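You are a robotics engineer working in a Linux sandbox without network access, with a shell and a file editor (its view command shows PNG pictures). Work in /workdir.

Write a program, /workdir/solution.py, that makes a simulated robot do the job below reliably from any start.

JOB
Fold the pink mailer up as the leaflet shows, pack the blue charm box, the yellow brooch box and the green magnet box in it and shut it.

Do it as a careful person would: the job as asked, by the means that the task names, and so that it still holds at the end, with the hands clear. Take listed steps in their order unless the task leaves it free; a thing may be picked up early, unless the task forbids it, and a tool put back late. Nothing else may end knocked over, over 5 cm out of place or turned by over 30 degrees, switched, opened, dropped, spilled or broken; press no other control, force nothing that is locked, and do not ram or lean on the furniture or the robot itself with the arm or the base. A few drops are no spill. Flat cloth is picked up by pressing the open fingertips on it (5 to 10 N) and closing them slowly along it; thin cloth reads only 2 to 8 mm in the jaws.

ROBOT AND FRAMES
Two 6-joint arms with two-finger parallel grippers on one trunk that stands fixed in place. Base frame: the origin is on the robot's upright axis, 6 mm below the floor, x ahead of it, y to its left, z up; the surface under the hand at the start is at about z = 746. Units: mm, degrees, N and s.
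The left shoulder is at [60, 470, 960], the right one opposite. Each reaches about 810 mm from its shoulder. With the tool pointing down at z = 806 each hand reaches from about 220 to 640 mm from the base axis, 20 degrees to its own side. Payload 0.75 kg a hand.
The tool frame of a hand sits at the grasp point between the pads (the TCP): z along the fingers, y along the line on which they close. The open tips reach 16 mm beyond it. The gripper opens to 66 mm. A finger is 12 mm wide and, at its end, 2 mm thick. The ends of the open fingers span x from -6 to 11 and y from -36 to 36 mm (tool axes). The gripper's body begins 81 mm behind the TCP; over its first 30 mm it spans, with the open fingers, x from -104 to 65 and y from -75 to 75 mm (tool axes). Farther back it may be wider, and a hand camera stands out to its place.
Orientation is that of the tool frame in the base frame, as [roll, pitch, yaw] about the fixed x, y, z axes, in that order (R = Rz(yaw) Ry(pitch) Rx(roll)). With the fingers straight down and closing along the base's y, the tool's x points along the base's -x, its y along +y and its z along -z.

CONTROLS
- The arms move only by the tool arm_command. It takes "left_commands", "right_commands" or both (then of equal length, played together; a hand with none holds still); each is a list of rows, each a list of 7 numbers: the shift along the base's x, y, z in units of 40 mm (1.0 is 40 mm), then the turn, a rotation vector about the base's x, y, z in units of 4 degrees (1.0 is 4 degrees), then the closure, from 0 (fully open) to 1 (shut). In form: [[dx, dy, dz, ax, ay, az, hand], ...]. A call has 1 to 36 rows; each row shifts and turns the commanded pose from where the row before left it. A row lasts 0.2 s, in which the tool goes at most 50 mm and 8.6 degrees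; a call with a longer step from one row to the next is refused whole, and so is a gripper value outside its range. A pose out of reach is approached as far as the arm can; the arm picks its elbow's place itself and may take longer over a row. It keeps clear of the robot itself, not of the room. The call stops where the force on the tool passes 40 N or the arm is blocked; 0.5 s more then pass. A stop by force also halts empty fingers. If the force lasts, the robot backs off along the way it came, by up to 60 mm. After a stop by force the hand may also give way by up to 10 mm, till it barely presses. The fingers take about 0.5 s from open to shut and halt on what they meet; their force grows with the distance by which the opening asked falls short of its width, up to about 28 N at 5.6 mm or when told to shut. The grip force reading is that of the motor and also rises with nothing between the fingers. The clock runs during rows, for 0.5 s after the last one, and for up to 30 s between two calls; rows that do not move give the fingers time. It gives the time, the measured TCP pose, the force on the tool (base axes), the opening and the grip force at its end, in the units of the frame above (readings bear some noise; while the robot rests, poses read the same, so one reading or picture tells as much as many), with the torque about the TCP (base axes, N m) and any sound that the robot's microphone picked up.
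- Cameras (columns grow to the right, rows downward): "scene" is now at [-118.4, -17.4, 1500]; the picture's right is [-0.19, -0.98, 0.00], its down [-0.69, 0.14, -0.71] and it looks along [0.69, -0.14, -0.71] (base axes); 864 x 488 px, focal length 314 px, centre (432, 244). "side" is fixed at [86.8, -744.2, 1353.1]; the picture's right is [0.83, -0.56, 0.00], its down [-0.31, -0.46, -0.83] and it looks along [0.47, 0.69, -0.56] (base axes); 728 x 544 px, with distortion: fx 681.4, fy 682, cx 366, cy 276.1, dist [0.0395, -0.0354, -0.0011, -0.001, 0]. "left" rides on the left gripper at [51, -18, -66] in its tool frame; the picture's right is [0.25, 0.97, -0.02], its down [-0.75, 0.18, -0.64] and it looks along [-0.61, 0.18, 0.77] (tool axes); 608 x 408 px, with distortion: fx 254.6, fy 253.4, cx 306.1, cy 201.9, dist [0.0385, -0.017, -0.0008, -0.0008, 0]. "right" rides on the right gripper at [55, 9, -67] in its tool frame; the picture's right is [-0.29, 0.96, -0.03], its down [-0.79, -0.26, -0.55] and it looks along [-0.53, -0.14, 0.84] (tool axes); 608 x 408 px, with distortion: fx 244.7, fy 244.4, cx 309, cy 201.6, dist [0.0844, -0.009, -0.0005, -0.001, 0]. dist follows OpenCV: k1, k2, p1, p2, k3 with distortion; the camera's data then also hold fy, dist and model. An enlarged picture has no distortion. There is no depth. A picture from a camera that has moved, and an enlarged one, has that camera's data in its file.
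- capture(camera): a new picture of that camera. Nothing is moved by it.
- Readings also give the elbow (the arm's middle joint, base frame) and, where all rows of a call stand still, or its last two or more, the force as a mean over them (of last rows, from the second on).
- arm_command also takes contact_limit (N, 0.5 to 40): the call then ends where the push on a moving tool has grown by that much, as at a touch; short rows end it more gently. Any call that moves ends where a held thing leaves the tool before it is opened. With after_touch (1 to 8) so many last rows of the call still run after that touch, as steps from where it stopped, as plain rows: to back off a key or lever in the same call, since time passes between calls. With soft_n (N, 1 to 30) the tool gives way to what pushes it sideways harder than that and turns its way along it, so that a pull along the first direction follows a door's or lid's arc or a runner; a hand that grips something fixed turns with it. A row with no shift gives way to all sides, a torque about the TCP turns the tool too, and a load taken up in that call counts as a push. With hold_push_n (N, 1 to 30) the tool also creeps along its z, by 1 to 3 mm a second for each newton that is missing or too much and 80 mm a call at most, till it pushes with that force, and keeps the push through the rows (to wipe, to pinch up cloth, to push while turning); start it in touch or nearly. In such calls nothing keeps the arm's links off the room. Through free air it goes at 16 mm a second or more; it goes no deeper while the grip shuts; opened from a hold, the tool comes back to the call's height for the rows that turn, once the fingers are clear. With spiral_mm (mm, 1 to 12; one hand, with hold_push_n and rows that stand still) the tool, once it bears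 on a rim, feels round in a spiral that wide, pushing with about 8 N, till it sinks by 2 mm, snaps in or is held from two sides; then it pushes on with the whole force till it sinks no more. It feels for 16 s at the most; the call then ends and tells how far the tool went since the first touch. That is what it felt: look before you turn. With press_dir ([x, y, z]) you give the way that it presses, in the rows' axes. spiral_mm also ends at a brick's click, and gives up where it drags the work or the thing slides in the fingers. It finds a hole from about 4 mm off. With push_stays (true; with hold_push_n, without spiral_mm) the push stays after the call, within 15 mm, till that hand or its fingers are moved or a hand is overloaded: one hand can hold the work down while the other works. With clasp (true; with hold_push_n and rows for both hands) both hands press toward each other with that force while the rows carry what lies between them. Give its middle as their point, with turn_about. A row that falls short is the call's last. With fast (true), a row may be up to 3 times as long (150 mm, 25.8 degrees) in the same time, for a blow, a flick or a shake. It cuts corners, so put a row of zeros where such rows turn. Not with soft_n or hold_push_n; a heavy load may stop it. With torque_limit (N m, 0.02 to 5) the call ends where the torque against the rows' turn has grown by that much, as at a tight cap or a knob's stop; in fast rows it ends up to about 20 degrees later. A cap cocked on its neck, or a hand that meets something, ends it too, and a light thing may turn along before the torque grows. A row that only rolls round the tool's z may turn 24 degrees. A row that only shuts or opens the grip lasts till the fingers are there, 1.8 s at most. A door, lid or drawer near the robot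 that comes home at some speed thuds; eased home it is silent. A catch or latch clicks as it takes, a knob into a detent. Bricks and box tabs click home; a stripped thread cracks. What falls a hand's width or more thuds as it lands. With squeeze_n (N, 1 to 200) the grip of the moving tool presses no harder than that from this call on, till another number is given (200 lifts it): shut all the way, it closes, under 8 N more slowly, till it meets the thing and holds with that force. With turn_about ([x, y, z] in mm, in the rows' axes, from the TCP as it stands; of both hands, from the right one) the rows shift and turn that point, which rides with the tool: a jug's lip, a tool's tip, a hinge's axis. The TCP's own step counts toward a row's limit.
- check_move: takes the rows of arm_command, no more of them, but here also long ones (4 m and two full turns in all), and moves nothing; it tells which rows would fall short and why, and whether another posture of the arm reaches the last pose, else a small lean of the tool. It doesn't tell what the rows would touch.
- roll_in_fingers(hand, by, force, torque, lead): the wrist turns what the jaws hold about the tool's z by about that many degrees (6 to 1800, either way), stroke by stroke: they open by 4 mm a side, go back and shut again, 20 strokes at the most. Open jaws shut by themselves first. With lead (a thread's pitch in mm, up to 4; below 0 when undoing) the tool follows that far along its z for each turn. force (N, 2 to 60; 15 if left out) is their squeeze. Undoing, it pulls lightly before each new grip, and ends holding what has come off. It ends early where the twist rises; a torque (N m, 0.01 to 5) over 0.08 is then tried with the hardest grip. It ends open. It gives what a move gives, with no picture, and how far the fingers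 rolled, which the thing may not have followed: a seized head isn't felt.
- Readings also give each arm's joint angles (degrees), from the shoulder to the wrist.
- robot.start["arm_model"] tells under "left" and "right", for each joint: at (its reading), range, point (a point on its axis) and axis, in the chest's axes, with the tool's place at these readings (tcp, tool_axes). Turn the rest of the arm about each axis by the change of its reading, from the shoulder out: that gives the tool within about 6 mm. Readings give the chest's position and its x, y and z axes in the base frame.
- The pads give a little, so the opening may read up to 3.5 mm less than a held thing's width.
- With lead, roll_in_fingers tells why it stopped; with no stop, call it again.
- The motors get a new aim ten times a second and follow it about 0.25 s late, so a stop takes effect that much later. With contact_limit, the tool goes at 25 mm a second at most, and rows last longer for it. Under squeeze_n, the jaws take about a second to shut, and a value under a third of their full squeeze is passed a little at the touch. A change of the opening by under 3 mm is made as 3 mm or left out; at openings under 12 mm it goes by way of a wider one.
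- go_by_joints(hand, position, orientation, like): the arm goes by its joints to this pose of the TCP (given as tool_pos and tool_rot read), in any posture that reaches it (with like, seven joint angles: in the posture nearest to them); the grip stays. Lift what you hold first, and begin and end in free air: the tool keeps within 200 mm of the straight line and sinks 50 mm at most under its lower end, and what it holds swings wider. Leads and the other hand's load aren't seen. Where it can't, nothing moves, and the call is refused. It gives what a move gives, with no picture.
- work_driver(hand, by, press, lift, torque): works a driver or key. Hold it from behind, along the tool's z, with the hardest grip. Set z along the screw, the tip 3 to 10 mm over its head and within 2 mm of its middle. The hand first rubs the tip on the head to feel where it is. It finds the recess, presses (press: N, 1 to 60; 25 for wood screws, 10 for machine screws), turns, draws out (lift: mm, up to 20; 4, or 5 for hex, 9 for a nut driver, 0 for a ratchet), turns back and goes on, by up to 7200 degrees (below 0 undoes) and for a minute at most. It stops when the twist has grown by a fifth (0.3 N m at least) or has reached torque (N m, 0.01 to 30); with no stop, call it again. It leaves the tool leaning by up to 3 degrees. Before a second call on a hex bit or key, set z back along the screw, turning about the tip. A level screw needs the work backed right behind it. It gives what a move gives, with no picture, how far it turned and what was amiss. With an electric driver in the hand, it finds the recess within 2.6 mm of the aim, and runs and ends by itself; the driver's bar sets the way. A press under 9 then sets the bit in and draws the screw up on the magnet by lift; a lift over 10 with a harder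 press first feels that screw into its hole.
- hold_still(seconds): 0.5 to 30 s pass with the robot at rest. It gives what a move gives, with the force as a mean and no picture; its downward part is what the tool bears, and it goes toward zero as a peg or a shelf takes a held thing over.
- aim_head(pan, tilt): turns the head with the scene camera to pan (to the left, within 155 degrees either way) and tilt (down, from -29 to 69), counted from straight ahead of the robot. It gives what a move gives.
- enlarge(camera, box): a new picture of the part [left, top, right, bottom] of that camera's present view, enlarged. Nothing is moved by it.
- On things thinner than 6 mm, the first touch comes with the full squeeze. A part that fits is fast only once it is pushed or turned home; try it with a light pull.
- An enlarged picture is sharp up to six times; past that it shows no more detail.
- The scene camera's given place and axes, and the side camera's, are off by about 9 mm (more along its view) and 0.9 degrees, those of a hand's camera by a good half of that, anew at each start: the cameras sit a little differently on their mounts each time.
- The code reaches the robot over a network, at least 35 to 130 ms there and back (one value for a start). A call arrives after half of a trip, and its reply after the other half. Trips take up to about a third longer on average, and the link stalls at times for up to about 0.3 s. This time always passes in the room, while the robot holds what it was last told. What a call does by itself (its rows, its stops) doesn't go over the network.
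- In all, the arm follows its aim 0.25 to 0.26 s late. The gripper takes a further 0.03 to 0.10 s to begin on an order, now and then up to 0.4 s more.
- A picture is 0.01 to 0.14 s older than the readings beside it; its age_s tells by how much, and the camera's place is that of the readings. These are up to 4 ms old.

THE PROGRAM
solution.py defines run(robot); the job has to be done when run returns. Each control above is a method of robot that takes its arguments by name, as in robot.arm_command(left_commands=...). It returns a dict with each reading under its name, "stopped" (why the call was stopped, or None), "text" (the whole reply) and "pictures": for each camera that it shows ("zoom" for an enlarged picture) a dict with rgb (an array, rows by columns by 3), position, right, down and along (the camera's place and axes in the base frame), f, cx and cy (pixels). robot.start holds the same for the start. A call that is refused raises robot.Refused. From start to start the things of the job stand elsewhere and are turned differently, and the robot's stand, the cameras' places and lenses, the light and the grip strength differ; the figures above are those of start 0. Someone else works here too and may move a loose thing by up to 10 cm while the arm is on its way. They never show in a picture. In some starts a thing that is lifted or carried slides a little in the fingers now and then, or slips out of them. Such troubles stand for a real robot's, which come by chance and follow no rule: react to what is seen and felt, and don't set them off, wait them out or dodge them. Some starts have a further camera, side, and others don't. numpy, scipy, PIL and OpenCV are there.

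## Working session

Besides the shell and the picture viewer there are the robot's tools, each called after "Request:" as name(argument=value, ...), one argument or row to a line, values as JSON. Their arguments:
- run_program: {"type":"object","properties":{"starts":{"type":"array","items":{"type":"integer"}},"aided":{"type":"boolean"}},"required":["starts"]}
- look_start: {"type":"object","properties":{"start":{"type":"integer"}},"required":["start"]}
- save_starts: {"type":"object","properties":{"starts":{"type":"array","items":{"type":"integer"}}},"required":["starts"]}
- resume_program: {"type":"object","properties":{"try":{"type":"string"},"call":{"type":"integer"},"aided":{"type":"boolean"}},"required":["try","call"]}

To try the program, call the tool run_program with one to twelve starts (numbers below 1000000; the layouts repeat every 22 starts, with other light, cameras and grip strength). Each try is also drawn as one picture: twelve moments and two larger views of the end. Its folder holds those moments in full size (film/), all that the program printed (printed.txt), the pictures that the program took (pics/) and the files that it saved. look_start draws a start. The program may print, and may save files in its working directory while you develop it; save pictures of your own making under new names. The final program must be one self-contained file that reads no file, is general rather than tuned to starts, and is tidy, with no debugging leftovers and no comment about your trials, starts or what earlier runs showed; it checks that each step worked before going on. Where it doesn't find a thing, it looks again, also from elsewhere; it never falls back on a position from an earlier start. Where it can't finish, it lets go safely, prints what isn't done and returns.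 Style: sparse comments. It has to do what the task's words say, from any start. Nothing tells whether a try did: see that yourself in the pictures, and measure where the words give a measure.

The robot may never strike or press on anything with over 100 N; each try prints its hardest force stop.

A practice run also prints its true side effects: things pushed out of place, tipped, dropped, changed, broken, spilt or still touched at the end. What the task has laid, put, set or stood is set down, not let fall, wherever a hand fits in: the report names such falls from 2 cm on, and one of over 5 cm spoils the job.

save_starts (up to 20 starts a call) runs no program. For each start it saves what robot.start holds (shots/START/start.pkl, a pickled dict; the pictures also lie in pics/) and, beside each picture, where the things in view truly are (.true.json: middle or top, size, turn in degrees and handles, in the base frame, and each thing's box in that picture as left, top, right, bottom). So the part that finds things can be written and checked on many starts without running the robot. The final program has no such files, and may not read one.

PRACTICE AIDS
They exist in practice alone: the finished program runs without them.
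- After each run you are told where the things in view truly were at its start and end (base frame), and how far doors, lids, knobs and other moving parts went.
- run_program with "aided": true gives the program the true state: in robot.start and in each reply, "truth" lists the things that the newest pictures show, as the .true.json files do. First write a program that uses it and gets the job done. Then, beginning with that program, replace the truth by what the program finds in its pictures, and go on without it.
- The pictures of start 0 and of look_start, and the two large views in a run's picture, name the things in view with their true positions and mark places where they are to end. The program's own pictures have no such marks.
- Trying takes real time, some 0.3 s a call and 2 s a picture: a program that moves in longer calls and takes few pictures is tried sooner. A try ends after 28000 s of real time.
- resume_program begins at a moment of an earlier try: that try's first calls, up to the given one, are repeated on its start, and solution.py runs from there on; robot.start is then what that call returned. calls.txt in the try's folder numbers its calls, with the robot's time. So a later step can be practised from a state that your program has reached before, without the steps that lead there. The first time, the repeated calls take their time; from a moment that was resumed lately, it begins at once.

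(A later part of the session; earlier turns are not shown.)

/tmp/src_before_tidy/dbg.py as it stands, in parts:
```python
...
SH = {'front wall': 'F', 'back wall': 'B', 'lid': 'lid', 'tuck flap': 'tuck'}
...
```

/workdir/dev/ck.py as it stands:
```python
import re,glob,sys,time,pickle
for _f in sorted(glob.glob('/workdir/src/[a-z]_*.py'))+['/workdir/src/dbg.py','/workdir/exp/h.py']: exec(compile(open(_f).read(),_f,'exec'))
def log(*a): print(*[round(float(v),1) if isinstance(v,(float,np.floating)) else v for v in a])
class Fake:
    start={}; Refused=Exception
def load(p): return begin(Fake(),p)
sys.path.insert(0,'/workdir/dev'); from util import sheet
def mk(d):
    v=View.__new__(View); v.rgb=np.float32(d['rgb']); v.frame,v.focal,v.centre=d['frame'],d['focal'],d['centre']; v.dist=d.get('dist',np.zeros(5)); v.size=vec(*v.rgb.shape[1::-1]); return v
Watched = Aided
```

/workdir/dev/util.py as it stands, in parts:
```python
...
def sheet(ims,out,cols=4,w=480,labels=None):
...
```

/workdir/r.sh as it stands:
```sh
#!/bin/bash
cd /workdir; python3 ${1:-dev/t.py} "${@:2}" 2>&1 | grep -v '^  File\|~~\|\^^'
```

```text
truly, parts that move: pink mailer left inner wall turns from 90 (shut) to 0 (open) degrees: 0 at the start, 0 to 106.3 on the way, 99 at the end; pink mailer left wall top turns from 90 (shut) to 0 (open) degrees: 0 at the start, -0.4 to 98.5 on the way, 80.3 at the end; pink mailer left front ear turns from 90 (shut) to 0 (open) degrees: -0 at the start, -27.8 to 148.7 on the way, 89.5 at the end; pink mailer left outer wall turns from 90 (shut) to 0 (open) degrees: -0 at the start, -11.1 to 90.4 on the way, 89.6 at the end; pink mailer left back ear turns from 90 (shut) to 0 (open) degrees: 0 at the start, -74.2 to 153.8 on the way, 89.5 at the end; pink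 mailer front wall turns from 90 (shut) to 0 (open) degrees: 0 at the start, 0 to 148.3 on the way, 89.4 at the end; pink mailer right front ear turns from 90 (shut) to 0 (open) degrees: -0 at the start, -27.8 to 151.3 on the way, 89.5 at the end; pink mailer right outer wall turns from 90 (shut) to 0 (open) degrees: -0 at the start, -0 to 90.5 on the way, 89.6 at the end
The mailer is folded, packed and shut.

start 109: the program ran to its end; ended at 1584 s after 616 calls; force stops 0; side effects: none; picture: runs/108_start109/film.png
truly, at the start (base frame, mm): pink mailer middle [430.0, -229.0, 736.0], turned -94.0 degrees; blue charm box middle [357.0, 211.0, 747.0], turned 145.0 degrees; pink mailer inside top [434.0, -230.0, 738.0], turned -94.0 degrees; yellow brooch box middle [387.0, 67.0, 747.0], turned -127.0 degrees; green magnet box middle [377.0, 139.0, 747.0], turned -168.0 degrees; white order tray middle [377.0, 139.0, 740.0], turned -164.0 degrees; pink mailer front wall middle [343.0, -223.0, 736.0], turned to 0.0 degrees (shut 90.0, open 0.0); pink mailer right front ear middle [336.0, -338.0, 736.0], turned to -0.0 degrees (shut 90.0, open 0.0); pink mailer right outer wall middle [421.0, -354.0, 736.0], turned to -0.0 degrees (shut 90.0, open 0.0); pink mailer right wall top middle [419.0, -389.0, 736.0], turned to 0.0 degrees (shut 90.0, open 0.0); pink mailer left inner wall middle [444.0, -36.0, 736.0], turned to 0.0 degrees (shut 90.0, open 0.0); pink mailer back wall middle [518.0, -236.0, 736.0], turned to -0.0 degrees (shut 90.0, open 0.0); pink mailer right back ear middle [508.0, -350.0, 736.0], turned to 0.0 degrees (shut 90.0, open 0.0); pink mailer right inner wall middle [416.0, -423.0, 736.0], turned to 0.0 degrees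 (shut 90.0, open 0.0); pink mailer left front ear middle [352.0, -108.0, 736.0], turned to -0.0 degrees (shut 90.0, open 0.0); pink mailer left wall top middle [442.0, -70.0, 736.0], turned to 0.0 degrees (shut 90.0, open 0.0)
truly, at the end (base frame, mm): pink mailer middle [417.0, -148.0, 736.0], turned 103.0 degrees; blue charm box middle [412.0, -149.0, 746.0], turned 13.0 degrees; pink mailer inside top [413.0, -149.0, 738.0], turned 103.0 degrees; yellow brooch box middle [422.0, -199.0, 746.0], turned 8.0 degrees; green magnet box middle [398.0, -100.0, 746.0], turned 17.0 degrees; pink mailer left wall top middle [437.0, -236.0, 800.0], turned to 80.8 degrees (shut 90.0, open 0.0); pink mailer left back ear middle [407.0, -243.0, 766.0], turned to 89.5 degrees (shut 90.0, open 0.0); pink mailer left outer wall middle [438.0, -239.0, 768.0], turned to 89.6 degrees (shut 90.0, open 0.0); pink mailer left lid wing middle [434.0, -229.0, 774.0], turned to 89.1 degrees (shut 90.0, open 0.0); pink mailer left inner wall middle [436.0, -232.0, 770.0], turned to 98.5 degrees (shut 90.0, open 0.0); round doll plinth middle [587.0, 480.0, 795.0], turned -83.0 degrees; pink doll bodice middle [556.0, 356.0, 761.0], turned -83.0 degrees; pink mailer left front ear middle [468.0, -229.0, 767.0], turned to 89.5 degrees (shut 90.0, open 0.0); doll work board middle [621.0, 484.0, 745.0], turned -83.0 degrees; white petticoat middle [599.0, 631.0, 751.0], turned -83.0 degrees; plain doll arm middle [612.0, 371.0, 754.0], turned -83.0 degrees
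truly, parts that move: pink mailer front wall turns from 90 (shut) to 0 (open) degrees: 0 at the start, 0 to 148.4 on the way, 89.5 at the end; pink mailer right front ear turns from 90 (shut) to 0 (open) degrees: -0 at the start, -27.8 to 151.3 on the way, 89.5 at the end; pink mailer right outer wall turns from 90 (shut) to 0 (open) degrees: -0 at the start, -0.1 to 90.4 on the way, 89.6 at the end; pink mailer right wall top turns from 90 (shut) to 0 (open) degrees: 0 at the start, -0.2 to 98.8 on the way, 94.7 at the end; pink mailer left inner wall turns from 90 (shut) to 0 (open) degrees: 0 at the start, 0 to 107.9 on the way, 98.5 at the end; pink mailer back wall turns from 90 (shut) to 0 (open) degrees: -0 at the start, -0.2 to 91.9 on the way, 90.9 at the end; pink mailer right back ear turns from 90 (shut) to 0 (open) degrees: 0 at the start, -72.1 to 155 on the way, 89.5 at the end; pink mailer right inner wall turns from 90 (shut) to 0 (open) degrees: 0 at the start, 0 to 106.7 on the way, 84.7 at the end
Setback: the green magnet box has moved
The mailer is folded, packed and shut.

start 114: the program ran to its end; ended at 1639 s after 632 calls; force stops 1, the hardest at 40 N; side effects: none; picture: runs/108_start114/film.png
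truly, at the start (base frame, mm): pink mailer middle [352.0, -175.0, 738.0], turned -107.0 degrees; blue charm box middle [356.0, 130.0, 749.0], turned -27.0 degrees; pink mailer inside top [356.0, -176.0, 739.0], turned -107.0 degrees; yellow brooch box middle [432.0, 106.0, 749.0], turned 86.0 degrees; green magnet box middle [269.0, 134.0, 749.0], turned 88.0 degrees; pink mailer back wall middle [436.0, -201.0, 738.0], turned to -0.0 degrees (shut 90.0, open 0.0); pink mailer front wall middle [268.0, -148.0, 738.0], turned to 0.0 degrees (shut 90.0, open 0.0); pink mailer left outer wall middle [389.0, -55.0, 738.0], turned to -0.0 degrees (shut 90.0, open 0.0); pink mailer right outer wall middle [314.0, -294.0, 738.0], turned to -0.0 degrees (shut 90.0, open 0.0); pink mailer left back ear middle [469.0, -91.0, 738.0], turned to 0.0 degrees (shut 90.0, open 0.0); pink mailer right back ear middle [400.0, -310.0, 738.0], turned to 0.0 degrees (shut 90.0, open 0.0); pink mailer lid middle [518.0, -227.0, 738.0], turned to -0.0 degrees (shut 90.0, open 0.0); white order tray middle [344.0, 126.0, 742.0], turned -96.0 degrees; pink mailer left front ear middle [304.0, -39.0, 738.0], turned to -0.0 degrees (shut 90.0, open 0.0); pink mailer right front ear middle [235.0, -258.0, 738.0], turned to -0.0 degrees (shut 90.0, open 0.0); pink mailer left wall top middle [400.0, -22.0, 738.0], turned to 0.0 degrees (shut 90.0, open 0.0)
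truly, at the end (base frame, mm): pink mailer middle [405.0, -81.0, 738.0], turned 105.0 degrees; blue charm box middle [393.0, -28.0, 748.0], turned 16.0 degrees; pink mailer inside top [401.0, -82.0, 739.0], turned 105.0 degrees; yellow brooch box middle [397.0, -83.0, 748.0], turned -164.0 degrees; green magnet box middle [425.0, -131.0, 748.0], turned 16.0 degrees; pink doll bodice middle [484.0, 409.0, 761.0], turned -91.0 degrees; round doll plinth middle [528.0, 522.0, 793.0], turned -91.0 degrees; teal t-shirt middle [518.0, -584.0, 758.0], its own corners (two of the hem, then the upper outer ends) [[468.0, -606.0, 739.0], [522.0, -578.0, 738.0], [550.0, -646.0, 737.0], [476.0, -468.0, 738.0]], the middle of its top edge [564.0, -549.0, 738.0], 22% lying open; apple doll arm middle [471.0, 335.0, 757.0], turned -91.0 degrees; plain doll arm middle [538.0, 416.0, 754.0], turned -91.0 degrees; doll work board middle [560.0, 521.0, 746.0], turned -91.0 degrees; yellow doll collar middle [549.0, 347.0, 751.0], turned -91.0 degrees; pink mailer left wall top middle [428.0, -168.0, 801.0], turned to 80.8 degrees (shut 90.0, open 0.0); pink mailer left back ear middle [398.0, -176.0, 767.0], turned to 89.5 degrees (shut 90.0, open 0.0); white petticoat middle [558.0, 662.0, 752.0], turned -91.0 degrees; pink mailer left outer wall middle [429.0, -171.0, 769.0], turned to 89.6 degrees (shut 90.0, open 0.0)
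truly, parts that move: pink mailer back wall turns from 90 (shut) to 0 (open) degrees: -0 at the start, -0.4 to 91.9 on the way, 90.9 at the end; pink mailer front wall turns from 90 (shut) to 0 (open) degrees: 0 at the start, 0 to 148.7 on the way, 89.4 at the end; pink mailer left outer wall turns from 90 (shut) to 0 (open) degrees: -0 at the start, -13.8 to 90.4 on the way, 89.6 at the end; pink mailer right outer wall turns from 90 (shut) to 0 (open) degrees: -0 at the start, -0.2 to 90.4 on the way, 89.6 at the end; pink mailer left back ear turns from 90 (shut) to 0 (open) degrees: 0 at the start, -78.1 to 152.8 on the way, 89.5 at the end; pink mailer right back ear turns from 90 (shut) to 0 (open) degrees: 0 at the start, -77.8 to 156.1 on the way, 89.5 at the end; pink mailer lid turns from 90 (shut) to 0 (open) degrees: -0 at the start, -81.3 to 91.5 on the way, 91.5 at the end; pink mailer left front ear turns from 90 (shut) to 0 (open) degrees: -0 at the start, -28.6 to 150.4 on the way, 89.5 at the end
Setback: the right arm was stopped in row 3 (right hand): the force on the tool passed its limit at 40 N (the readings are from after the stop); the commanded pose is now the measured one
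Setback: the hand has no clear way
Setback: the blue charm box has moved
The mailer is folded, packed and shut.

start 115: the program ran to its end; ended at 1441 s after 575 calls; force stops 0; side effects: none; picture: runs/108_start115/film.png
truly, at the start (base frame, mm): pink mailer middle [306.0, -220.0, 736.0], turned -100.0 degrees; blue charm box middle [308.0, 103.0, 748.0], turned -125.0 degrees; pink mailer inside top [310.0, -221.0, 738.0], turned -100.0 degrees; yellow brooch box middle [350.0, 237.0, 748.0], turned 151.0 degrees; green magnet box middle [330.0, 182.0, 748.0], turned -22.0 degrees; white order tray middle [330.0, 182.0, 741.0], turned -23.0 degrees; pink mailer left inner wall middle [340.0, -29.0, 736.0], turned to 0.0 degrees (shut 90.0, open 0.0); pink mailer left wall top middle [334.0, -63.0, 736.0], turned to 0.0 degrees (shut 90.0, open 0.0); pink mailer left outer wall middle [328.0, -97.0, 736.0], turned to -0.0 degrees (shut 90.0, open 0.0); pink mailer front wall middle [219.0, -205.0, 736.0], turned to 0.0 degrees (shut 90.0, open 0.0); pink mailer back wall middle [393.0, -236.0, 736.0], turned to -0.0 degrees (shut 90.0, open 0.0); pink mailer left front ear middle [241.0, -92.0, 736.0], turned to -0.0 degrees (shut 90.0, open 0.0); pink mailer left back ear middle [411.0, -122.0, 736.0], turned to 0.0 degrees (shut 90.0, open 0.0); apple doll arm middle [508.0, 286.0, 756.0], turned -93.0 degrees; pink mailer right outer wall middle [284.0, -343.0, 736.0], turned to -0.0 degrees (shut 90.0, open 0.0); red hat flower middle [582.0, 231.0, 753.0], turned -93.0 degrees
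truly, at the end (base frame, mm): pink mailer middle [388.0, -103.0, 736.0], turned 95.0 degrees; blue charm box middle [381.0, -155.0, 747.0], turned -2.0 degrees; pink mailer inside top [384.0, -103.0, 738.0], turned 95.0 degrees; yellow brooch box middle [378.0, -105.0, 747.0], turned 6.0 degrees; green magnet box middle [371.0, -55.0, 747.0], turned -168.0 degrees; teal t-shirt middle [516.0, -625.0, 757.0], its own corners (two of the hem, then the upper outer ends) [[464.0, -645.0, 738.0], [520.0, -620.0, 737.0], [545.0, -689.0, 736.0], [479.0, -508.0, 736.0]], the middle of its top edge [563.0, -593.0, 737.0], 22% lying open; pink doll bodice middle [525.0, 363.0, 760.0], turned -93.0 degrees; round doll plinth middle [577.0, 478.0, 795.0], turned -93.0 degrees; apple doll arm middle [508.0, 286.0, 756.0], turned -93.0 degrees; pink mailer left wall top middle [396.0, -192.0, 800.0], turned to 80.2 degrees (shut 90.0, open 0.0); pink mailer left back ear middle [365.0, -195.0, 766.0], turned to 89.5 degrees (shut 90.0, open 0.0); plain doll arm middle [583.0, 368.0, 753.0], turned -93.0 degrees; pink mailer left outer wall middle [397.0, -196.0, 768.0], turned to 89.6 degrees (shut 90.0, open 0.0); pink mailer left inner wall middle [396.0, -189.0, 770.0], turned to 99.0 degrees (shut 90.0, open 0.0); pink mailer left lid wing middle [394.0, -185.0, 774.0], turned to 89.1 degrees (shut 90.0, open 0.0); doll work board middle [611.0, 476.0, 745.0], turned -93.0 degrees
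truly, parts that move: pink mailer left inner wall turns from 90 (shut) to 0 (open) degrees: 0 at the start, 0 to 104.8 on the way, 99 at the end; pink mailer left wall top turns from 90 (shut) to 0 (open) degrees: 0 at the start, -0.4 to 98.6 on the way, 80.2 at the end; pink mailer left outer wall turns from 90 (shut) to 0 (open) degrees: -0 at the start, -12.5 to 90.4 on the way, 89.6 at the end; pink mailer front wall turns from 90 (shut) to 0 (open) degrees: 0 at the start, 0 to 149.4 on the way, 89.6 at the end; pink mailer back wall turns from 90 (shut) to 0 (open) degrees: -0 at the start, -0.3 to 92.1 on the way, 90.9 at the end; pink mailer left front ear turns from 90 (shut) to 0 (open) degrees: -0 at the start, -31.7 to 147.8 on the way, 89.5 at the end; pink mailer left back ear turns from 90 (shut) to 0 (open) degrees: 0 at the start, -69.3 to 154.3 on the way, 89.5 at the end; pink mailer right outer wall turns from 90 (shut) to 0 (open) degrees: -0 at the start, -0.2 to 90.5 on the way, 89.6 at the end
The mailer is folded, packed and shut.

start 112: the program ran to its end; ended at 1706 s after 698 calls; force stops 2, the hardest at 48 N; side effects: none; picture: runs/108_start112/film.png
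truly, at the start (base frame, mm): pink mailer middle [372.0, -267.0, 734.0], turned -108.0 degrees; blue charm box middle [302.0, 51.0, 745.0], turned 89.0 degrees; pink mailer inside top [376.0, -268.0, 735.0], turned -108.0 degrees; yellow brooch box middle [371.0, 60.0, 745.0], turned 106.0 degrees; green magnet box middle [230.0, 27.0, 745.0], turned -87.0 degrees; white order tray middle [299.0, 47.0, 738.0], turned -89.0 degrees; pink mailer right back ear middle [420.0, -402.0, 734.0], turned to 0.0 degrees (shut 90.0, open 0.0); pink mailer right outer wall middle [334.0, -386.0, 734.0], turned to -0.0 degrees (shut 90.0, open 0.0); pink mailer right wall top middle [324.0, -419.0, 734.0], turned to 0.0 degrees (shut 90.0, open 0.0); pink mailer left inner wall middle [431.0, -82.0, 734.0], turned to 0.0 degrees (shut 90.0, open 0.0); pink mailer right inner wall middle [313.0, -452.0, 734.0], turned to 0.0 degrees (shut 90.0, open 0.0); pink mailer left wall top middle [421.0, -114.0, 734.0], turned to 0.0 degrees (shut 90.0, open 0.0); pink mailer left front ear middle [324.0, -131.0, 734.0], turned to -0.0 degrees (shut 90.0, open 0.0); pink mailer back wall middle [456.0, -293.0, 734.0], turned to -0.0 degrees (shut 90.0, open 0.0); pink mailer right front ear middle [255.0, -350.0, 734.0], turned to -0.0 degrees (shut 90.0, open 0.0); pink mailer right lid wing middle [507.0, -420.0, 734.0], turned to 0.0 degrees (shut 90.0, open 0.0)
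truly, at the end (base frame, mm): pink mailer middle [394.0, -153.0, 734.0], turned 89.0 degrees; blue charm box middle [390.0, -204.0, 745.0], turned -1.0 degrees; pink mailer inside top [390.0, -153.0, 735.0], turned 89.0 degrees; yellow brooch box middle [389.0, -99.0, 745.0], turned -176.0 degrees; green magnet box middle [389.0, -152.0, 745.0], turned 179.0 degrees; round doll plinth middle [480.0, 425.0, 791.0], turned -87.0 degrees; pink mailer left wall top middle [392.0, -243.0, 797.0], turned to 80.3 degrees (shut 90.0, open 0.0); white petticoat middle [503.0, 576.0, 749.0], turned -87.0 degrees; pink doll bodice middle [441.0, 303.0, 759.0], turned -87.0 degrees; pink mailer left back ear middle [361.0, -242.0, 763.0], turned to 89.5 degrees (shut 90.0, open 0.0); doll work board middle [515.0, 426.0, 742.0], turned -87.0 degrees; pink mailer left outer wall middle [392.0, -247.0, 765.0], turned to 89.6 degrees (shut 90.0, open 0.0); pink mailer left lid wing middle [391.0, -235.0, 771.0], turned to 89.1 degrees (shut 90.0, open 0.0); pink mailer left inner wall middle [392.0, -239.0, 767.0], turned to 99.0 degrees (shut 90.0, open 0.0); pink mailer left front ear middle [423.0, -244.0, 764.0], turned to 89.5 degrees (shut 90.0, open 0.0); plain doll arm middle [498.0, 314.0, 751.0], turned -87.0 degrees
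truly, parts that move: pink mailer right back ear turns from 90 (shut) to 0 (open) degrees: 0 at the start, -77.5 to 155.5 on the way, 89.5 at the end; pink mailer right outer wall turns from 90 (shut) to 0 (open) degrees: -0 at the start, -0 to 90.4 on the way, 89.6 at the end; pink mailer right wall top turns from 90 (shut) to 0 (open) degrees: 0 at the start, -0.1 to 98.5 on the way, 94.7 at the end; pink mailer left inner wall turns from 90 (shut) to 0 (open) degrees: 0 at the start, 0 to 110.2 on the way, 99 at the end; pink mailer right inner wall turns from 90 (shut) to 0 (open) degrees: 0 at the start, -0.1 to 101.1 on the way, 84.7 at the end; pink mailer left wall top turns from 90 (shut) to 0 (open) degrees: 0 at the start, -0.4 to 98.6 on the way, 80.3 at the end; pink mailer left front ear turns from 90 (shut) to 0 (open) degrees: -0 at the start, -33.1 to 149.3 on the way, 89.5 at the end; pink mailer back wall turns from 90 (shut) to 0 (open) degrees: -0 at the start, -0.3 to 92 on the way, 90.9 at the end
Setback: the right arm was stopped in row 14 (right hand): the force on the tool passed its limit at 40 N (the readings are from after the stop); the commanded pose is now the measured one
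Setback: the right arm was stopped in row 7 (right hand): the force on the tool passed its limit at 48 N (the readings are from after the stop); the commanded pose is now the measured one
The mailer is folded, packed and shut.

start 95: the program ran to its end; ended at 1552 s after 613 calls; force stops 0; side effects: none; picture: runs/108_start95/film.png
truly, at the start (base frame, mm): pink mailer middle [392.0, -240.0, 751.0], turned -118.0 degrees; blue charm box middle [404.0, 68.0, 763.0], turned 159.0 degrees; pink mailer inside top [396.0, -242.0, 753.0], turned -118.0 degrees; yellow brooch box middle [400.0, 159.0, 763.0], turned 41.0 degrees; green magnet box middle [397.0, 242.0, 763.0], turned 118.0 degrees; pink mailer front wall middle [315.0, -199.0, 751.0], turned to 0.0 degrees (shut 90.0, open 0.0); pink mailer back wall middle [470.0, -282.0, 751.0], turned to -0.0 degrees (shut 90.0, open 0.0); pink mailer right outer wall middle [333.0, -350.0, 751.0], turned to -0.0 degrees (shut 90.0, open 0.0); pink mailer right front ear middle [262.0, -301.0, 751.0], turned to -0.0 degrees (shut 90.0, open 0.0); pink mailer right back ear middle [414.0, -383.0, 751.0], turned to 0.0 degrees (shut 90.0, open 0.0); pink mailer right wall top middle [317.0, -381.0, 751.0], turned to 0.0 degrees (shut 90.0, open 0.0); pink mailer left outer wall middle [451.0, -130.0, 751.0], turned to -0.0 degrees (shut 90.0, open 0.0); pink mailer left front ear middle [370.0, -98.0, 751.0], turned to -0.0 degrees (shut 90.0, open 0.0); pink mailer left back ear middle [523.0, -180.0, 751.0], turned to 0.0 degrees (shut 90.0, open 0.0); pink mailer right inner wall middle [300.0, -411.0, 751.0], turned to 0.0 degrees (shut 90.0, open 0.0); pink mailer lid middle [546.0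, -323.0, 751.0], turned to -0.0 degrees (shut 90.0, open 0.0)
truly, at the end (base frame, mm): pink mailer middle [425.0, -190.0, 751.0], turned 91.0 degrees; blue charm box middle [423.0, -245.0, 762.0], turned 1.0 degrees; pink mailer inside top [421.0, -191.0, 753.0], turned 91.0 degrees; yellow brooch box middle [422.0, -139.0, 762.0], turned -179.0 degrees; green magnet box middle [423.0, -192.0, 762.0], turned 1.0 degrees; pink mailer left wall top middle [427.0, -281.0, 815.0], turned to 80.2 degrees (shut 90.0, open 0.0); pink mailer left back ear middle [396.0, -281.0, 781.0], turned to 89.5 degrees (shut 90.0, open 0.0); pink mailer left outer wall middle [427.0, -284.0, 783.0], turned to 89.6 degrees (shut 90.0, open 0.0); pink mailer left lid wing middle [425.0, -273.0, 789.0], turned to 89.1 degrees (shut 90.0, open 0.0); pink mailer left inner wall middle [427.0, -277.0, 784.0], turned to 99.0 degrees (shut 90.0, open 0.0); pink mailer left front ear middle [458.0, -280.0, 782.0], turned to 89.5 degrees (shut 90.0, open 0.0); teal t-shirt middle [504.0, -657.0, 771.0], its own corners (two of the hem, then the upper outer ends) [[451.0, -672.0, 753.0], [509.0, -652.0, 751.0], [527.0, -723.0, 751.0], [478.0, -537.0, 751.0]], the middle of its top edge [554.0, -629.0, 752.0], 22% lying open; pink mailer lid middle [424.0, -190.0, 812.0], turned to 91.5 degrees (shut 90.0, open 0.0); pink mailer back wall middle [369.0, -192.0, 783.0], turned to 90.9 degrees (shut 90.0, open 0.0); pink doll bodice middle [600.0, 329.0, 776.0], turned -98.0 degrees; pink mailer tuck flap middle [479.0, -189.0, 782.0], turned to 88.1 degrees (shut 90.0, open 0.0)
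truly, parts that move: pink mailer front wall turns from 90 (shut) to 0 (open) degrees: 0 at the start, 0 to 148.3 on the way, 89.5 at the end; pink mailer back wall turns from 90 (shut) to 0 (open) degrees: -0 at the start, -1 to 92.1 on the way, 90.9 at the end; pink mailer right outer wall turns from 90 (shut) to 0 (open) degrees: -0 at the start, -0.3 to 90.4 on the way, 89.6 at the end; pink mailer right front ear turns from 90 (shut) to 0 (open) degrees: -0 at the start, -27.8 to 151.5 on the way, 89.5 at the end; pink mailer right back ear turns from 90 (shut) to 0 (open) degrees: 0 at the start, -77.9 to 156 on the way, 89.5 at the end; pink mailer right wall top turns from 90 (shut) to 0 (open) degrees: 0 at the start, -0.2 to 97.4 on the way, 94.4 at the end; pink mailer left outer wall turns from 90 (shut) to 0 (open) degrees: -0 at the start, -12.4 to 90.4 on the way, 89.6 at the end; pink mailer left front ear turns from 90 (shut) to 0 (open) degrees: -0 at the start, -27.8 to 148.2 on the way, 89.5 at the end
The mailer is folded, packed and shut.

start 96: the program ran to its end; ended at 1562 s after 629 calls; force stops 1, the hardest at 40 N; side effects: none; picture: runs/108_start96/film.png
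truly, at the start (base frame, mm): pink mailer middle [382.0, -274.0, 749.0], turned -105.0 degrees; blue charm box middle [364.0, 36.0, 761.0], turned 144.0 degrees; pink mailer inside top [386.0, -275.0, 750.0], turned -105.0 degrees; yellow brooch box middle [371.0, 110.0, 761.0], turned -3.0 degrees; green magnet box middle [364.0, 187.0, 761.0], turned -46.0 degrees; pink mailer front wall middle [297.0, -251.0, 749.0], turned to 0.0 degrees (shut 90.0, open 0.0); pink mailer left front ear middle [329.0, -140.0, 749.0], turned to -0.0 degrees (shut 90.0, open 0.0); pink mailer left outer wall middle [415.0, -153.0, 749.0], turned to -0.0 degrees (shut 90.0, open 0.0); pink mailer back wall middle [467.0, -297.0, 749.0], turned to -0.0 degrees (shut 90.0, open 0.0); pink mailer right front ear middle [268.0, -362.0, 749.0], turned to -0.0 degrees (shut 90.0, open 0.0); pink mailer right outer wall middle [349.0, -394.0, 749.0], turned to -0.0 degrees (shut 90.0, open 0.0); white order tray middle [371.0, 116.0, 753.0], turned 175.0 degrees; pink mailer left wall top middle [424.0, -119.0, 749.0], turned to 0.0 degrees (shut 90.0, open 0.0); pink mailer left back ear middle [496.0, -186.0, 749.0], turned to 0.0 degrees (shut 90.0, open 0.0); pink mailer right wall top middle [340.0, -428.0, 749.0], turned to 0.0 degrees (shut 90.0, open 0.0); pink mailer right back ear middle [435.0, -407.0, 749.0], turned to 0.0 degrees (shut 90.0, open 0.0)
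truly, at the end (base frame, mm): pink mailer middle [401.0, -141.0, 749.0], turned 114.0 degrees; blue charm box middle [421.0, -186.0, 760.0], turned -156.0 degrees; pink mailer inside top [397.0, -142.0, 750.0], turned 114.0 degrees; yellow brooch box middle [381.0, -96.0, 760.0], turned 22.0 degrees; green magnet box middle [398.0, -142.0, 760.0], turned -156.0 degrees; pink mailer left wall top middle [437.0, -223.0, 812.0], turned to 80.1 degrees (shut 90.0, open 0.0); pink mailer left back ear middle [409.0, -235.0, 779.0], turned to 89.5 degrees (shut 90.0, open 0.0); pink mailer left outer wall middle [439.0, -226.0, 781.0], turned to 89.6 degrees (shut 90.0, open 0.0); pink mailer left lid wing middle [433.0, -216.0, 786.0], turned to 89.1 degrees (shut 90.0, open 0.0); pink mailer left inner wall middle [436.0, -220.0, 782.0], turned to 99.1 degrees (shut 90.0, open 0.0); round doll plinth middle [589.0, 377.0, 806.0], turned -93.0 degrees; pink mailer left front ear middle [466.0, -210.0, 779.0], turned to 89.5 degrees (shut 90.0, open 0.0); pink doll bodice middle [541.0, 266.0, 772.0], turned -93.0 degrees; pink mailer back wall middle [349.0, -163.0, 780.0], turned to 90.9 degrees (shut 90.0, open 0.0); white petticoat middle [625.0, 517.0, 763.0], turned -93.0 degrees; pink mailer lid middle [400.0, -141.0, 810.0], turned to 91.4 degrees (shut 90.0, open 0.0)
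truly, parts that move: pink mailer front wall turns from 90 (shut) to 0 (open) degrees: 0 at the start, 0 to 148.6 on the way, 89.4 at the end; pink mailer left front ear turns from 90 (shut) to 0 (open) degrees: -0 at the start, -28.3 to 150.7 on the way, 89.5 at the end; pink mailer left outer wall turns from 90 (shut) to 0 (open) degrees: -0 at the start, -10.2 to 90.3 on the way, 89.6 at the end; pink mailer back wall turns from 90 (shut) to 0 (open) degrees: -0 at the start, -0.5 to 92 on the way, 90.9 at the end; pink mailer right front ear turns from 90 (shut) to 0 (open) degrees: -0 at the start, -28.3 to 150.6 on the way, 89.5 at the end; pink mailer right outer wall turns from 90 (shut) to 0 (open) degrees: -0 at the start, -0.1 to 90.4 on the way, 89.6 at the end; pink mailer left wall top turns from 90 (shut) to 0 (open) degrees: 0 at the start, -0.4 to 98.1 on the way, 80.1 at the end; pink mailer left back ear turns from 90 (shut) to 0 (open) degrees: 0 at the start, -75.3 to 152.9 on the way, 89.5 at the end
Setback: the right arm was stopped in row 7 (right hand): the force on the tool passed its limit at 40 N (the readings are from after the stop); the commanded pose is now the measured one
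The mailer is folded, packed and shut.

start 98: the program ran to its end; ended at 1493 s after 567 calls; force stops 0; side effects: none; picture: runs/108_start98/film.png
truly, at the start (base frame, mm): pink mailer middle [334.0, -254.0, 745.0], turned -146.0 degrees; blue charm box middle [521.0, -2.0, 756.0], turned 43.0 degrees; pink mailer inside top [336.0, -257.0, 746.0], turned -146.0 degrees; yellow brooch box middle [446.0, 15.0, 756.0], turned -136.0 degrees; green magnet box middle [348.0, 4.0, 756.0], turned -22.0 degrees; pink mailer lid middle [431.0, -398.0, 745.0], turned to -0.0 degrees (shut 90.0, open 0.0); pink mailer back wall middle [383.0, -327.0, 745.0], turned to -0.0 degrees (shut 90.0, open 0.0); pink mailer tuck flap middle [478.0, -467.0, 745.0], turned to -0.0 degrees (shut 90.0, open 0.0); pink mailer right lid wing middle [344.0, -457.0, 745.0], turned to 0.0 degrees (shut 90.0, open 0.0); pink mailer left lid wing middle [519.0, -340.0, 745.0], turned to 0.0 degrees (shut 90.0, open 0.0); pink mailer right back ear middle [287.0, -390.0, 745.0], turned to 0.0 degrees (shut 90.0, open 0.0); pink mailer left back ear middle [478.0, -261.0, 745.0], turned to 0.0 degrees (shut 90.0, open 0.0); white order tray middle [438.0, 14.0, 749.0], turned -98.0 degrees; pink mailer left front ear middle [381.0, -118.0, 745.0], turned to -0.0 degrees (shut 90.0, open 0.0); pink mailer right outer wall middle [230.0, -323.0, 745.0], turned to -0.0 degrees (shut 90.0, open 0.0); pink mailer front wall middle [285.0, -181.0, 745.0], turned to 0.0 degrees (shut 90.0, open 0.0)
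truly, at the end (base frame, mm): pink mailer middle [410.0, -168.0, 745.0], turned 113.0 degrees; blue charm box middle [405.0, -171.0, 755.0], turned -156.0 degrees; pink mailer inside top [406.0, -170.0, 746.0], turned 113.0 degrees; yellow brooch box middle [383.0, -124.0, 755.0], turned 28.0 degrees; green magnet box middle [427.0, -216.0, 755.0], turned 23.0 degrees; pink mailer left wall top middle [445.0, -251.0, 808.0], turned to 80.8 degrees (shut 90.0, open 0.0); pink mailer left back ear middle [417.0, -263.0, 774.0], turned to 89.5 degrees (shut 90.0, open 0.0); pink mailer left outer wall middle [446.0, -254.0, 776.0], turned to 89.6 degrees (shut 90.0, open 0.0); pink mailer left lid wing middle [441.0, -245.0, 782.0], turned to 89.1 degrees (shut 90.0, open 0.0); pink mailer left inner wall middle [444.0, -248.0, 778.0], turned to 98.5 degrees (shut 90.0, open 0.0); pink mailer left front ear middle [474.0, -239.0, 775.0], turned to 89.5 degrees (shut 90.0, open 0.0); pink mailer back wall middle [358.0, -190.0, 776.0], turned to 90.9 degrees (shut 90.0, open 0.0); pink mailer lid middle [409.0, -169.0, 805.0], turned to 91.4 degrees (shut 90.0, open 0.0); teal t-shirt middle [452.0, -745.0, 765.0], its own corners (two of the hem, then the upper outer ends) [[397.0, -756.0, 746.0], [457.0, -741.0, 745.0], [469.0, -813.0, 744.0], [436.0, -623.0, 745.0]], the middle of its top edge [504.0, -722.0, 745.0], 22% lying open; pink mailer tuck flap middle [459.0, -147.0, 775.0], turned to 88.2 degrees (shut 90.0, open 0.0); pink mailer front wall middle [462.0, -146.0, 776.0], turned to 89.4 degrees (shut 90.0, open 0.0)
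truly, parts that move: pink mailer lid turns from 90 (shut) to 0 (open) degrees: -0 at the start, -93.1 to 91.5 on the way, 91.4 at the end; pink mailer back wall turns from 90 (shut) to 0 (open) degrees: -0 at the start, -0.5 to 92.4 on the way, 90.9 at the end; pink mailer tuck flap turns from 90 (shut) to 0 (open) degrees: -0 at the start, -30.1 to 119.9 on the way, 88.2 at the end; pink mailer right lid wing turns from 90 (shut) to 0 (open) degrees: 0 at the start, -7.2 to 149.5 on the way, 89 at the end; pink mailer left lid wing turns from 90 (shut) to 0 (open) degrees: 0 at the start, 0 to 148.3 on the way, 89.1 at the end; pink mailer right back ear turns from 90 (shut) to 0 (open) degrees: 0 at the start, -74.7 to 155.2 on the way, 89.5 at the end; pink mailer left back ear turns from 90 (shut) to 0 (open) degrees: 0 at the start, -74.7 to 153.2 on the way, 89.5 at the end; pink mailer left front ear turns from 90 (shut) to 0 (open) degrees: -0 at the start, -31.8 to 150.3 on the way, 89.5 at the end
The mailer is folded, packed and shut.

start 104: the program ran to its end; ended at 585 s after 268 calls; force stops 0; side effects: none; picture: runs/108_start104/film.png
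truly, at the start (base frame, mm): pink mailer middle [368.0, -335.0, 744.0], turned -84.0 degrees; blue charm box middle [423.0, -22.0, 756.0], turned -24.0 degrees; pink mailer inside top [372.0, -334.0, 745.0], turned -84.0 degrees; yellow brooch box middle [522.0, -44.0, 756.0], turned -103.0 degrees; green magnet box middle [360.0, 38.0, 756.0], turned 50.0 degrees; white order tray middle [437.0, -4.0, 749.0], turned -113.0 degrees; pink mailer left inner wall middle [347.0, -142.0, 744.0], turned to 0.0 degrees (shut 90.0, open 0.0); pink mailer front wall middle [281.0, -344.0, 744.0], turned to 0.0 degrees (shut 90.0, open 0.0); pink mailer right front ear middle [294.0, -458.0, 744.0], turned to -0.0 degrees (shut 90.0, open 0.0); pink mailer right outer wall middle [382.0, -459.0, 744.0], turned to -0.0 degrees (shut 90.0, open 0.0); pink mailer left wall top middle [351.0, -176.0, 744.0], turned to 0.0 degrees (shut 90.0, open 0.0); pink mailer right wall top middle [385.0, -494.0, 744.0], turned to 0.0 degrees (shut 90.0, open 0.0); pink mailer back wall middle [456.0, -325.0, 744.0], turned to -0.0 degrees (shut 90.0, open 0.0); pink mailer right back ear middle [467.0, -440.0, 744.0], turned to 0.0 degrees (shut 90.0, open 0.0); pink mailer right inner wall middle [389.0, -528.0, 744.0], turned to 0.0 degrees (shut 90.0, open 0.0); pink mailer left outer wall middle [355.0, -210.0, 744.0], turned to -0.0 degrees (shut 90.0, open 0.0)
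truly, at the end (base frame, mm): pink mailer middle [393.0, -336.0, 744.0], turned -69.0 degrees; blue charm box middle [423.0, -22.0, 756.0], turned -24.0 degrees; pink mailer inside top [397.0, -334.0, 745.0], turned -69.0 degrees; yellow brooch box middle [522.0, -44.0, 756.0], turned -103.0 degrees; green magnet box middle [360.0, 38.0, 756.0], turned 50.0 degrees; pink mailer right front ear middle [353.0, -474.0, 746.0], turned to 0.9 degrees (shut 90.0, open 0.0); pink mailer front wall middle [311.0, -367.0, 745.0], turned to 2.7 degrees (shut 90.0, open 0.0); pink mailer right outer wall middle [438.0, -452.0, 744.0], turned to 0.0 degrees (shut 90.0, open 0.0); pink mailer right wall top middle [450.0, -485.0, 744.0], turned to 0.2 degrees (shut 90.0, open 0.0); pink mailer right inner wall middle [462.0, -517.0, 744.0], turned to -0.0 degrees (shut 90.0, open 0.0); pink mailer right back ear middle [515.0, -412.0, 744.0], turned to 0.1 degrees (shut 90.0, open 0.0); pink mailer left front ear middle [271.0, -259.0, 745.0], turned to -0.0 degrees (shut 90.0, open 0.0); pink mailer back wall middle [475.0, -304.0, 744.0], turned to -0.0 degrees (shut 90.0, open 0.0); pink mailer left outer wall middle [348.0, -219.0, 744.0], turned to 0.0 degrees (shut 90.0, open 0.0); pink mailer right lid wing middle [594.0, -371.0, 744.0], turned to 0.0 degrees (shut 90.0, open 0.0); pink mailer left wall top middle [336.0, -186.0, 744.0], turned to -0.1 degrees (shut 90.0, open 0.0)
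truly, parts that move: pink mailer left inner wall turns from 90 (shut) to 0 (open) degrees: 0 at the start, 0 to 0.4 on the way, 0.1 at the end; pink mailer front wall turns from 90 (shut) to 0 (open) degrees: 0 at the start, -0.2 to 17.2 on the way, 2.7 at the end; pink mailer right front ear turns from 90 (shut) to 0 (open) degrees: -0 at the start, -0 to 2.9 on the way, 0.9 at the end; pink mailer right outer wall turns from 90 (shut) to 0 (open) degrees: -0 at the start, -0 to -0 on the way, 0 at the end; pink mailer left wall top turns from 90 (shut) to 0 (open) degrees: 0 at the start, -0.4 to 0 on the way, -0.1 at the end; pink mailer right wall top turns from 90 (shut) to 0 (open) degrees: 0 at the start, 0 to 0.2 on the way, 0.2 at the end; pink mailer back wall turns from 90 (shut) to 0 (open) degrees: -0 at the start, -0 to -0 on the way, -0 at the end; pink mailer right back ear turns from 90 (shut) to 0 (open) degrees: 0 at the start, 0 to 0.1 on the way, 0.1 at the end
Setback: could not prise the front wall
Not done: could not prise the front wall. The mailer is not folded or packed or shut.

start 107: the program ran to its end; ended at 1376 s after 539 calls; force stops 0; side effects: none; picture: runs/108_start107/film.png
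truly, at the start (base frame, mm): pink mailer middle [397.0, -326.0, 744.0], turned -72.0 degrees; blue charm box middle [296.0, -60.0, 756.0], turned -65.0 degrees; pink mailer inside top [401.0, -325.0, 745.0], turned -72.0 degrees; yellow brooch box middle [458.0, -19.0, 756.0], turned 121.0 degrees; green magnet box middle [372.0, -26.0, 756.0], turned -80.0 degrees; pink mailer right front ear middle [349.0, -462.0, 744.0], turned to -0.0 degrees (shut 90.0, open 0.0); white order tray middle [367.0, -21.0, 748.0], turned -77.0 degrees; pink mailer right outer wall middle [435.0, -445.0, 744.0], turned to -0.0 degrees (shut 90.0, open 0.0); pink mailer right wall top middle [446.0, -478.0, 744.0], turned to 0.0 degrees (shut 90.0, open 0.0); pink mailer front wall middle [314.0, -352.0, 744.0], turned to 0.0 degrees (shut 90.0, open 0.0); pink mailer right inner wall middle [456.0, -511.0, 744.0], turned to 0.0 degrees (shut 90.0, open 0.0); pink mailer left inner wall middle [339.0, -141.0, 744.0], turned to 0.0 degrees (shut 90.0, open 0.0); pink mailer right back ear middle [515.0, -409.0, 744.0], turned to 0.0 degrees (shut 90.0, open 0.0); pink mailer left wall top middle [349.0, -173.0, 744.0], turned to 0.0 degrees (shut 90.0, open 0.0); pink mailer back wall middle [481.0, -299.0, 744.0], turned to -0.0 degrees (shut 90.0, open 0.0); pink mailer left outer wall middle [359.0, -207.0, 744.0], turned to -0.0 degrees (shut 90.0, open 0.0)
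truly, at the end (base frame, mm): pink mailer middle [404.0, -212.0, 744.0], turned 124.0 degrees; blue charm box middle [430.0, -258.0, 755.0], turned -147.0 degrees; pink mailer inside top [401.0, -214.0, 745.0], turned 124.0 degrees; yellow brooch box middle [400.0, -217.0, 755.0], turned -147.0 degrees; green magnet box middle [372.0, -182.0, 755.0], turned -147.0 degrees; pink mailer left wall top middle [454.0, -287.0, 807.0], turned to 80.2 degrees (shut 90.0, open 0.0); pink mailer left back ear middle [428.0, -304.0, 773.0], turned to 89.5 degrees (shut 90.0, open 0.0); pink mailer left lid wing middle [450.0, -280.0, 786.0], turned to 89.0 degrees (shut 90.0, open 0.0); pink mailer left outer wall middle [456.0, -290.0, 775.0], turned to 89.6 degrees (shut 90.0, open 0.0); pink mailer left inner wall middle [452.0, -284.0, 777.0], turned to 99.0 degrees (shut 90.0, open 0.0); pink mailer back wall middle [358.0, -243.0, 775.0], turned to 90.7 degrees (shut 90.0, open 0.0); round doll plinth middle [538.0, 372.0, 801.0], turned -88.0 degrees; pink mailer lid middle [403.0, -213.0, 809.0], turned to 86.8 degrees (shut 90.0, open 0.0); white petticoat middle [561.0, 518.0, 759.0], turned -88.0 degrees; pink mailer left front ear middle [481.0, -269.0, 774.0], turned to 89.5 degrees (shut 90.0, open 0.0); doll work board middle [572.0, 373.0, 752.0], turned -88.0 degrees
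truly, parts that move: pink mailer right front ear turns from 90 (shut) to 0 (open) degrees: -0 at the start, -27.9 to 151.8 on the way, 89.5 at the end; pink mailer right outer wall turns from 90 (shut) to 0 (open) degrees: -0 at the start, -0.1 to 90.4 on the way, 89.6 at the end; pink mailer right wall top turns from 90 (shut) to 0 (open) degrees: 0 at the start, -0.2 to 99.1 on the way, 94.2 at the end; pink mailer front wall turns from 90 (shut) to 0 (open) degrees: 0 at the start, -0.1 to 148.5 on the way, 89.5 at the end; pink mailer right inner wall turns from 90 (shut) to 0 (open) degrees: 0 at the start, -0.1 to 101.9 on the way, 85.1 at the end; pink mailer left inner wall turns from 90 (shut) to 0 (open) degrees: 0 at the start, 0 to 100.3 on the way, 99 at the end; pink mailer right back ear turns from 90 (shut) to 0 (open) degrees: 0 at the start, -76.6 to 153.1 on the way, 89.5 at the end; pink mailer left wall top turns from 90 (shut) to 0 (open) degrees: 0 at the start, -0.4 to 98.4 on the way, 80.2 at the end
The mailer is folded, packed and shut.
```

```bash
cd /workdir; cut -c1-170 runs/108_start103/log.txt | grep -v "^>" | tail -42; echo; cut -c1-170 runs/108_start104/log.txt | grep -v "^>" | tail -32
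```

```text
TROUBLE the fingers are not where the hand camera should see them
cal right 9 [0.7 1.1 2.  1.1 1.1 0.9 1.1 0.6 1.1] [-1.1 11.4 -5.5 -0.3  0.3  1.6  0.6 -0.1 -0.4 -4.7  1.6  7.4 -1.3  1.4 -1.4  1.7  0.9 -0. ]
  c58 112s/94 (476,-218) y-22 Lfe=3 Lbe=-2 Rfe=2 Rbe=-2
  place front wall 172.23 [ 420. -210.    0.] -14.0
   drag 0.68 [10.2, -0.8, 9.4] [-3.9 -2.   0.9] [   0. -126.    3.]
  c67 133s/124 (434,-210) y-21 Lfe=3 Lbe=-2 Rfe=2 Rbe=-2
  place front wall -20.07 [ 433.7 -210.5    0. ] -20.68
cal left 9 [0.7 0.8 0.7 0.9 1.2 0.8 1.  0.9 0.9] [ 8.7  9.7 -1.7 -0.4  0.3  0.9 -1.  -0.2 -0.2  3.6  1.9  3.6 -0.2  0.1  0.2  0.2 -0.1 -0. ]
  c88 174s/162 (434,-210) y-21 Lfe=3 Lbe=-2 Rfe=2 Rbe=-2
   hold 24.44 [ 1 -2 18] [-1.   0.  -0.1]
  c95 187s/175 (434,-210) y-21 Lfe=3 Lbe=-2 Rfe=2 Rbe=-2
      gripped 1.29 4.83 [3.2 2. ] -44.97 [-44.8   3.3] 8.7 [1.3, 2.1, 17.0]
      gripped 1.21 5.59 [3.3 1. ] -61.13 [-61.3   2.8] 9.1 [2.2, 3.3, 21.2]
      rocked 57.8 18.8 [-24  -9  24] None
  c130 269s/290 (437,-210) y-20 F=15 Lfe=2 Lbe=-2 Lt=-2 Rfe=2 Rbe=-2
  c142 306s/344 (445,-215) y-18 F=64 Lfe=-3 Lbe=-2 Lt=-2 Rbe=-2 Rt=2
  c155 345s/398 (445,-215) y-18 B=2 lid=-2 Lfe=-13 Lt=-3 Rfe=-10 Rt=2
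  place back wall -12.91 [ 444.5 -215.1    0. ] -17.5
      gripped 0.84 4.14 [0.1 1.4] -62.92 [-62.5   3.8] 7.7 [3.7, 2.0, 18.0]
      rocked 52.3 0.1 [-18 -11  22] None
  c176 393s/465 (446,-215) y-17 B=2 lid=-2 Lfe=-13 Lt=-3 Rfe=-10 Rt=2
      gripped 0.55 3.18 [0.5 1.5] -63.17 [-62.7   3.6] 7.5 [4.2, 2.6, 17.9]
      rocked 51.8 0.0 [-18 -11  22] None
  c197 442s/534 (446,-216) y-17 B=2 lid=-2 Lfe=-13 Rfe=-10
      gripped 0.8 4.25 [0.9 1.7] -62.46 [-62.3   4.1] 8.4 [3.4, 2.6, 19.0]
      rocked 53.0 0.0 [-17  -9  22] None
  c218 490s/605 (447,-216) y-17 B=2 lid=-2 Lfe=-13 Rfe=-10 Ro=2
      gripped 0.89 3.87 [0.4 1.5] -62.52 [-62.4   4. ] 8.5 [8.9, 2.3, 20.9]
      rocked 52.1 0.0 [-8 -8 22] None
  c239 539s/669 (447,-215) y-17 B=2 lid=-2 Lfe=-13 Lt=-2 Rfe=-10 Ro=2 Rw=2
      gripped 0.82 3.7 [0.5 1.7] -62.61 [-62.4   4.1] 9.0 [3.6, 2.7, 18.7]
      rocked 52.8 0.0 [-18 -10  23] None
  c260 587s/727 (448,-216) y-16 B=2 lid=-2 Lfe=-13 Lt=-2 Rfe=-10 Ro=2 Rw=3
      gripped 0.85 4.28 [0.2 1.4] -62.49 [-62.1   4.2] 8.7 [9.8, 2.9, 20.8]
      rocked 51.6 0.1 [-16 -11  22] None
  c281 636s/781 (449,-215) y-16 B=2 lid=-2 Lfe=-13 Lt=-2 Rfe=-10 Ro=2 Rw=6
TROUBLE could not prise the lid

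   drag 0.01 [-12.5, -5.6, 19.2] [-1.4 -2.1 -0.4] [  -0. -126.    3.]
  c37 72s/75 (393,-334) y18 Lfe=2 Lbe=-2 Li=-2
  place front wall -7.82 [ 392.8 -333.9    0. ] 18.25
cal left 9 [1.1 0.8 0.8 0.7 0.8 0.8 0.7 1.  0.6] [ 1.3  4.6 -6.   0.4 -0.1 -0.9  0.3 -0.3  0.3 -4.1  0.3  1.5 -0.2  0.2  0.1  0.2 -0.1 -0. ]
  c59 113s/110 (393,-334) y18 Lfe=2 Lbe=-2 Li=-2
   hold 17.64 [-2  1 24] [-2.6  1.  -0.6]
  c66 128s/127 (392,-333) y18 Lfe=2 Lbe=-3 Li=-2
      gripped 0.15 8.0 [2.5 1.2] -41.26 [-38.5   3. ] 8.7 [2.5, 3.3, 14.0]
      gripped 0.18 6.38 [2.9 0.6] -60.86 [-60.2   2.8] 8.9 [0.8, 1.7, 19.0]
      rocked 52.1 0.1 [-17  -1  26] None
  c99 201s/225 (393,-331) y18 Lfe=2 Lbe=-3 Li=-2 Rfe=2
      gripped 0.04 7.88 [2.1 1. ] -41.39 [-39.8   2.9] 8.5 [3.8, 4.2, 18.0]
      gripped 0.3 5.64 [2.1 0.5] -61.51 [-60.7   2.6] 7.6 [7.0, 0.1, 16.4]
      rocked 52.4 0.0 [-21  -1  28] None
  c133 278s/324 (394,-331) y19 Lfe=2 Lbe=-3 Li=-2 Rfe=3
      gripped 0.05 7.58 [1.8 1. ] -41.9 [-40.    2.9] 8.0 [-0.9, 2.5, 13.3]
      gripped 1.72 1.44 [0.7 1.9] -64.89 [-64.9   2.6] 9.5 [7.0, 0.1, 32.2]
      rocked 52.3 0.1 [-21  -2  29] None
  c162 344s/413 (396,-331) y19 Lfe=2 Lbe=-3 Li=-2 Rfe=3
      gripped 0.17 8.43 [2.5 1.1] -41.17 [-38.9   2.9] 8.8 [3.1, 1.2, 13.7]
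      gripped 0.42 8.34 [2.3 0.9] -59.14 [-58.2   2.9] 7.9 [7.7, -0.5, 16.4]
      rocked 52.6 0.0 [-19  -1  29] None
  c199 422s/523 (396,-330) y20 Lfe=2 Lbe=-3 Li=-2 Rfe=3
      gripped 0.12 7.01 [1.6 1. ] -42.15 [-41.4   2.9] 8.5 [2.3, 2.1, 16.5]
      gripped 0.14 5.7 [2.  0.8] -61.42 [-60.    2.9] 7.4 [5.8, 1.0, 16.8]
      rocked 51.8 0.1 [-19  -2  27] None
  c232 496s/630 (398,-330) y20 Lfe=2 Lbe=-3 Li=-2 Rfe=3
      gripped 0.14 7.12 [1.9 0.9] -41.99 [-40.3   2.8] 8.8 [4.4, 2.3, 14.3]
      gripped 0.33 5.93 [2.4 0.4] -61.12 [-60.4   2.6] 8.4 [4.3, 3.1, 17.3]
      rocked 48.6 0.1 [-20  -1  28] None
  c265 571s/724 (401,-329) y21 Lfe=2 Lbe=-3 Li=-2 Rfe=3
TROUBLE could not prise the front wall
```

```bash
cd /workdir && cut -c1-170 runs/108_start107/log.txt | tail -22
```

```text
   width 42.9 44.07 [-1.4 -1.1 -1.5]
   boxes [ 3 50  0 44] [ -78 -171   66   44] [-153 -130   87   44]
  c475 1207s/1532 (416,-213) y-146 lid=-49 tuck=61 Lw=89 Rw=90
> pack the green magnet box
   seen [-1.5  0.8  0. ] [69.3 44.9 18.7] [68.1 44.1 18.3]
   felt 1.08
   width 42.9 44.14 [-1.9 -0.4 -2.2]
   boxes [ 3 49  0 44] [  3 -50   0  44] [-154 -129   87   44]
  c496 1252s/1584 (416,-212) y-146 lid=-49 tuck=61 Lw=89 Rw=90
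> pack the yellow brooch box
   seen [-1.8 -0.3  0. ] [69.4 45.  18.7] [68.2 44.2 18.3]
   felt 0.97
   width 42.9 44.2 [-2.4 -1.5 -5.1]
   boxes [ 3 52 -1 44] [  3 -53   0  44] [ 5  0  0 44]
  c516 1297s/1636 (416,-213) y-146 lid=-49 tuck=61 Lw=89 Rw=90
> shut the lid
  place shutting 14.08 [ 416.3 -212.6    0. ] -145.75
> shut the lid
   hold 16.49 [ 0  0 22] [-1.6  0.5  2. ]
  c524 1317s/1654 (417,-213) y-146 lid=-49 tuck=61 Lw=89 Rw=87
> shut the lid
  c536 1365s/1738 (417,-213) y-145 lid=89 tuck=57 Lw=89 Rw=87
```

```bash
cd /workdir && ls runs/108_start107/film | tail -5; cat > dev/t.py <<'EOF'
from ck import *
ims=[]
for c in ('v524','v536'):
    d=pickle.load(open(f'/workdir/runs/108_start107/{c}.pkl','rb'))
    ims+= [v['rgb'] for v in d['views']]
    print({SH[k]:round(v) for k,v in d['est'][1].items()})
sheet(ims,'/tmp/a.png',2,600)
EOF
./r.sh
```

```text
07_723s.png
08_847s.png
09_990s.png
10_1221s.png
11_1376s.png
{'F': 90, 'B': 90, 'lid': -49, 'tuck': 61, 'Lfe': 90, 'Lbe': 90, 'Lo': 90, 'Lt': 80, 'Li': 100, 'Lw': 89, 'Rfe': 90, 'Rbe': 90, 'Ro': 90, 'Rt': 80, 'Ri': 100, 'Rw': 87}
{'F': 90, 'B': 90, 'lid': 89, 'tuck': 57, 'Lfe': 90, 'Lbe': 90, 'Lo': 90, 'Lt': 80, 'Li': 100, 'Lw': 89, 'Rfe': 90, 'Rbe': 90, 'Ro': 90, 'Rt': 80, 'Ri': 100, 'Rw': 87}
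```

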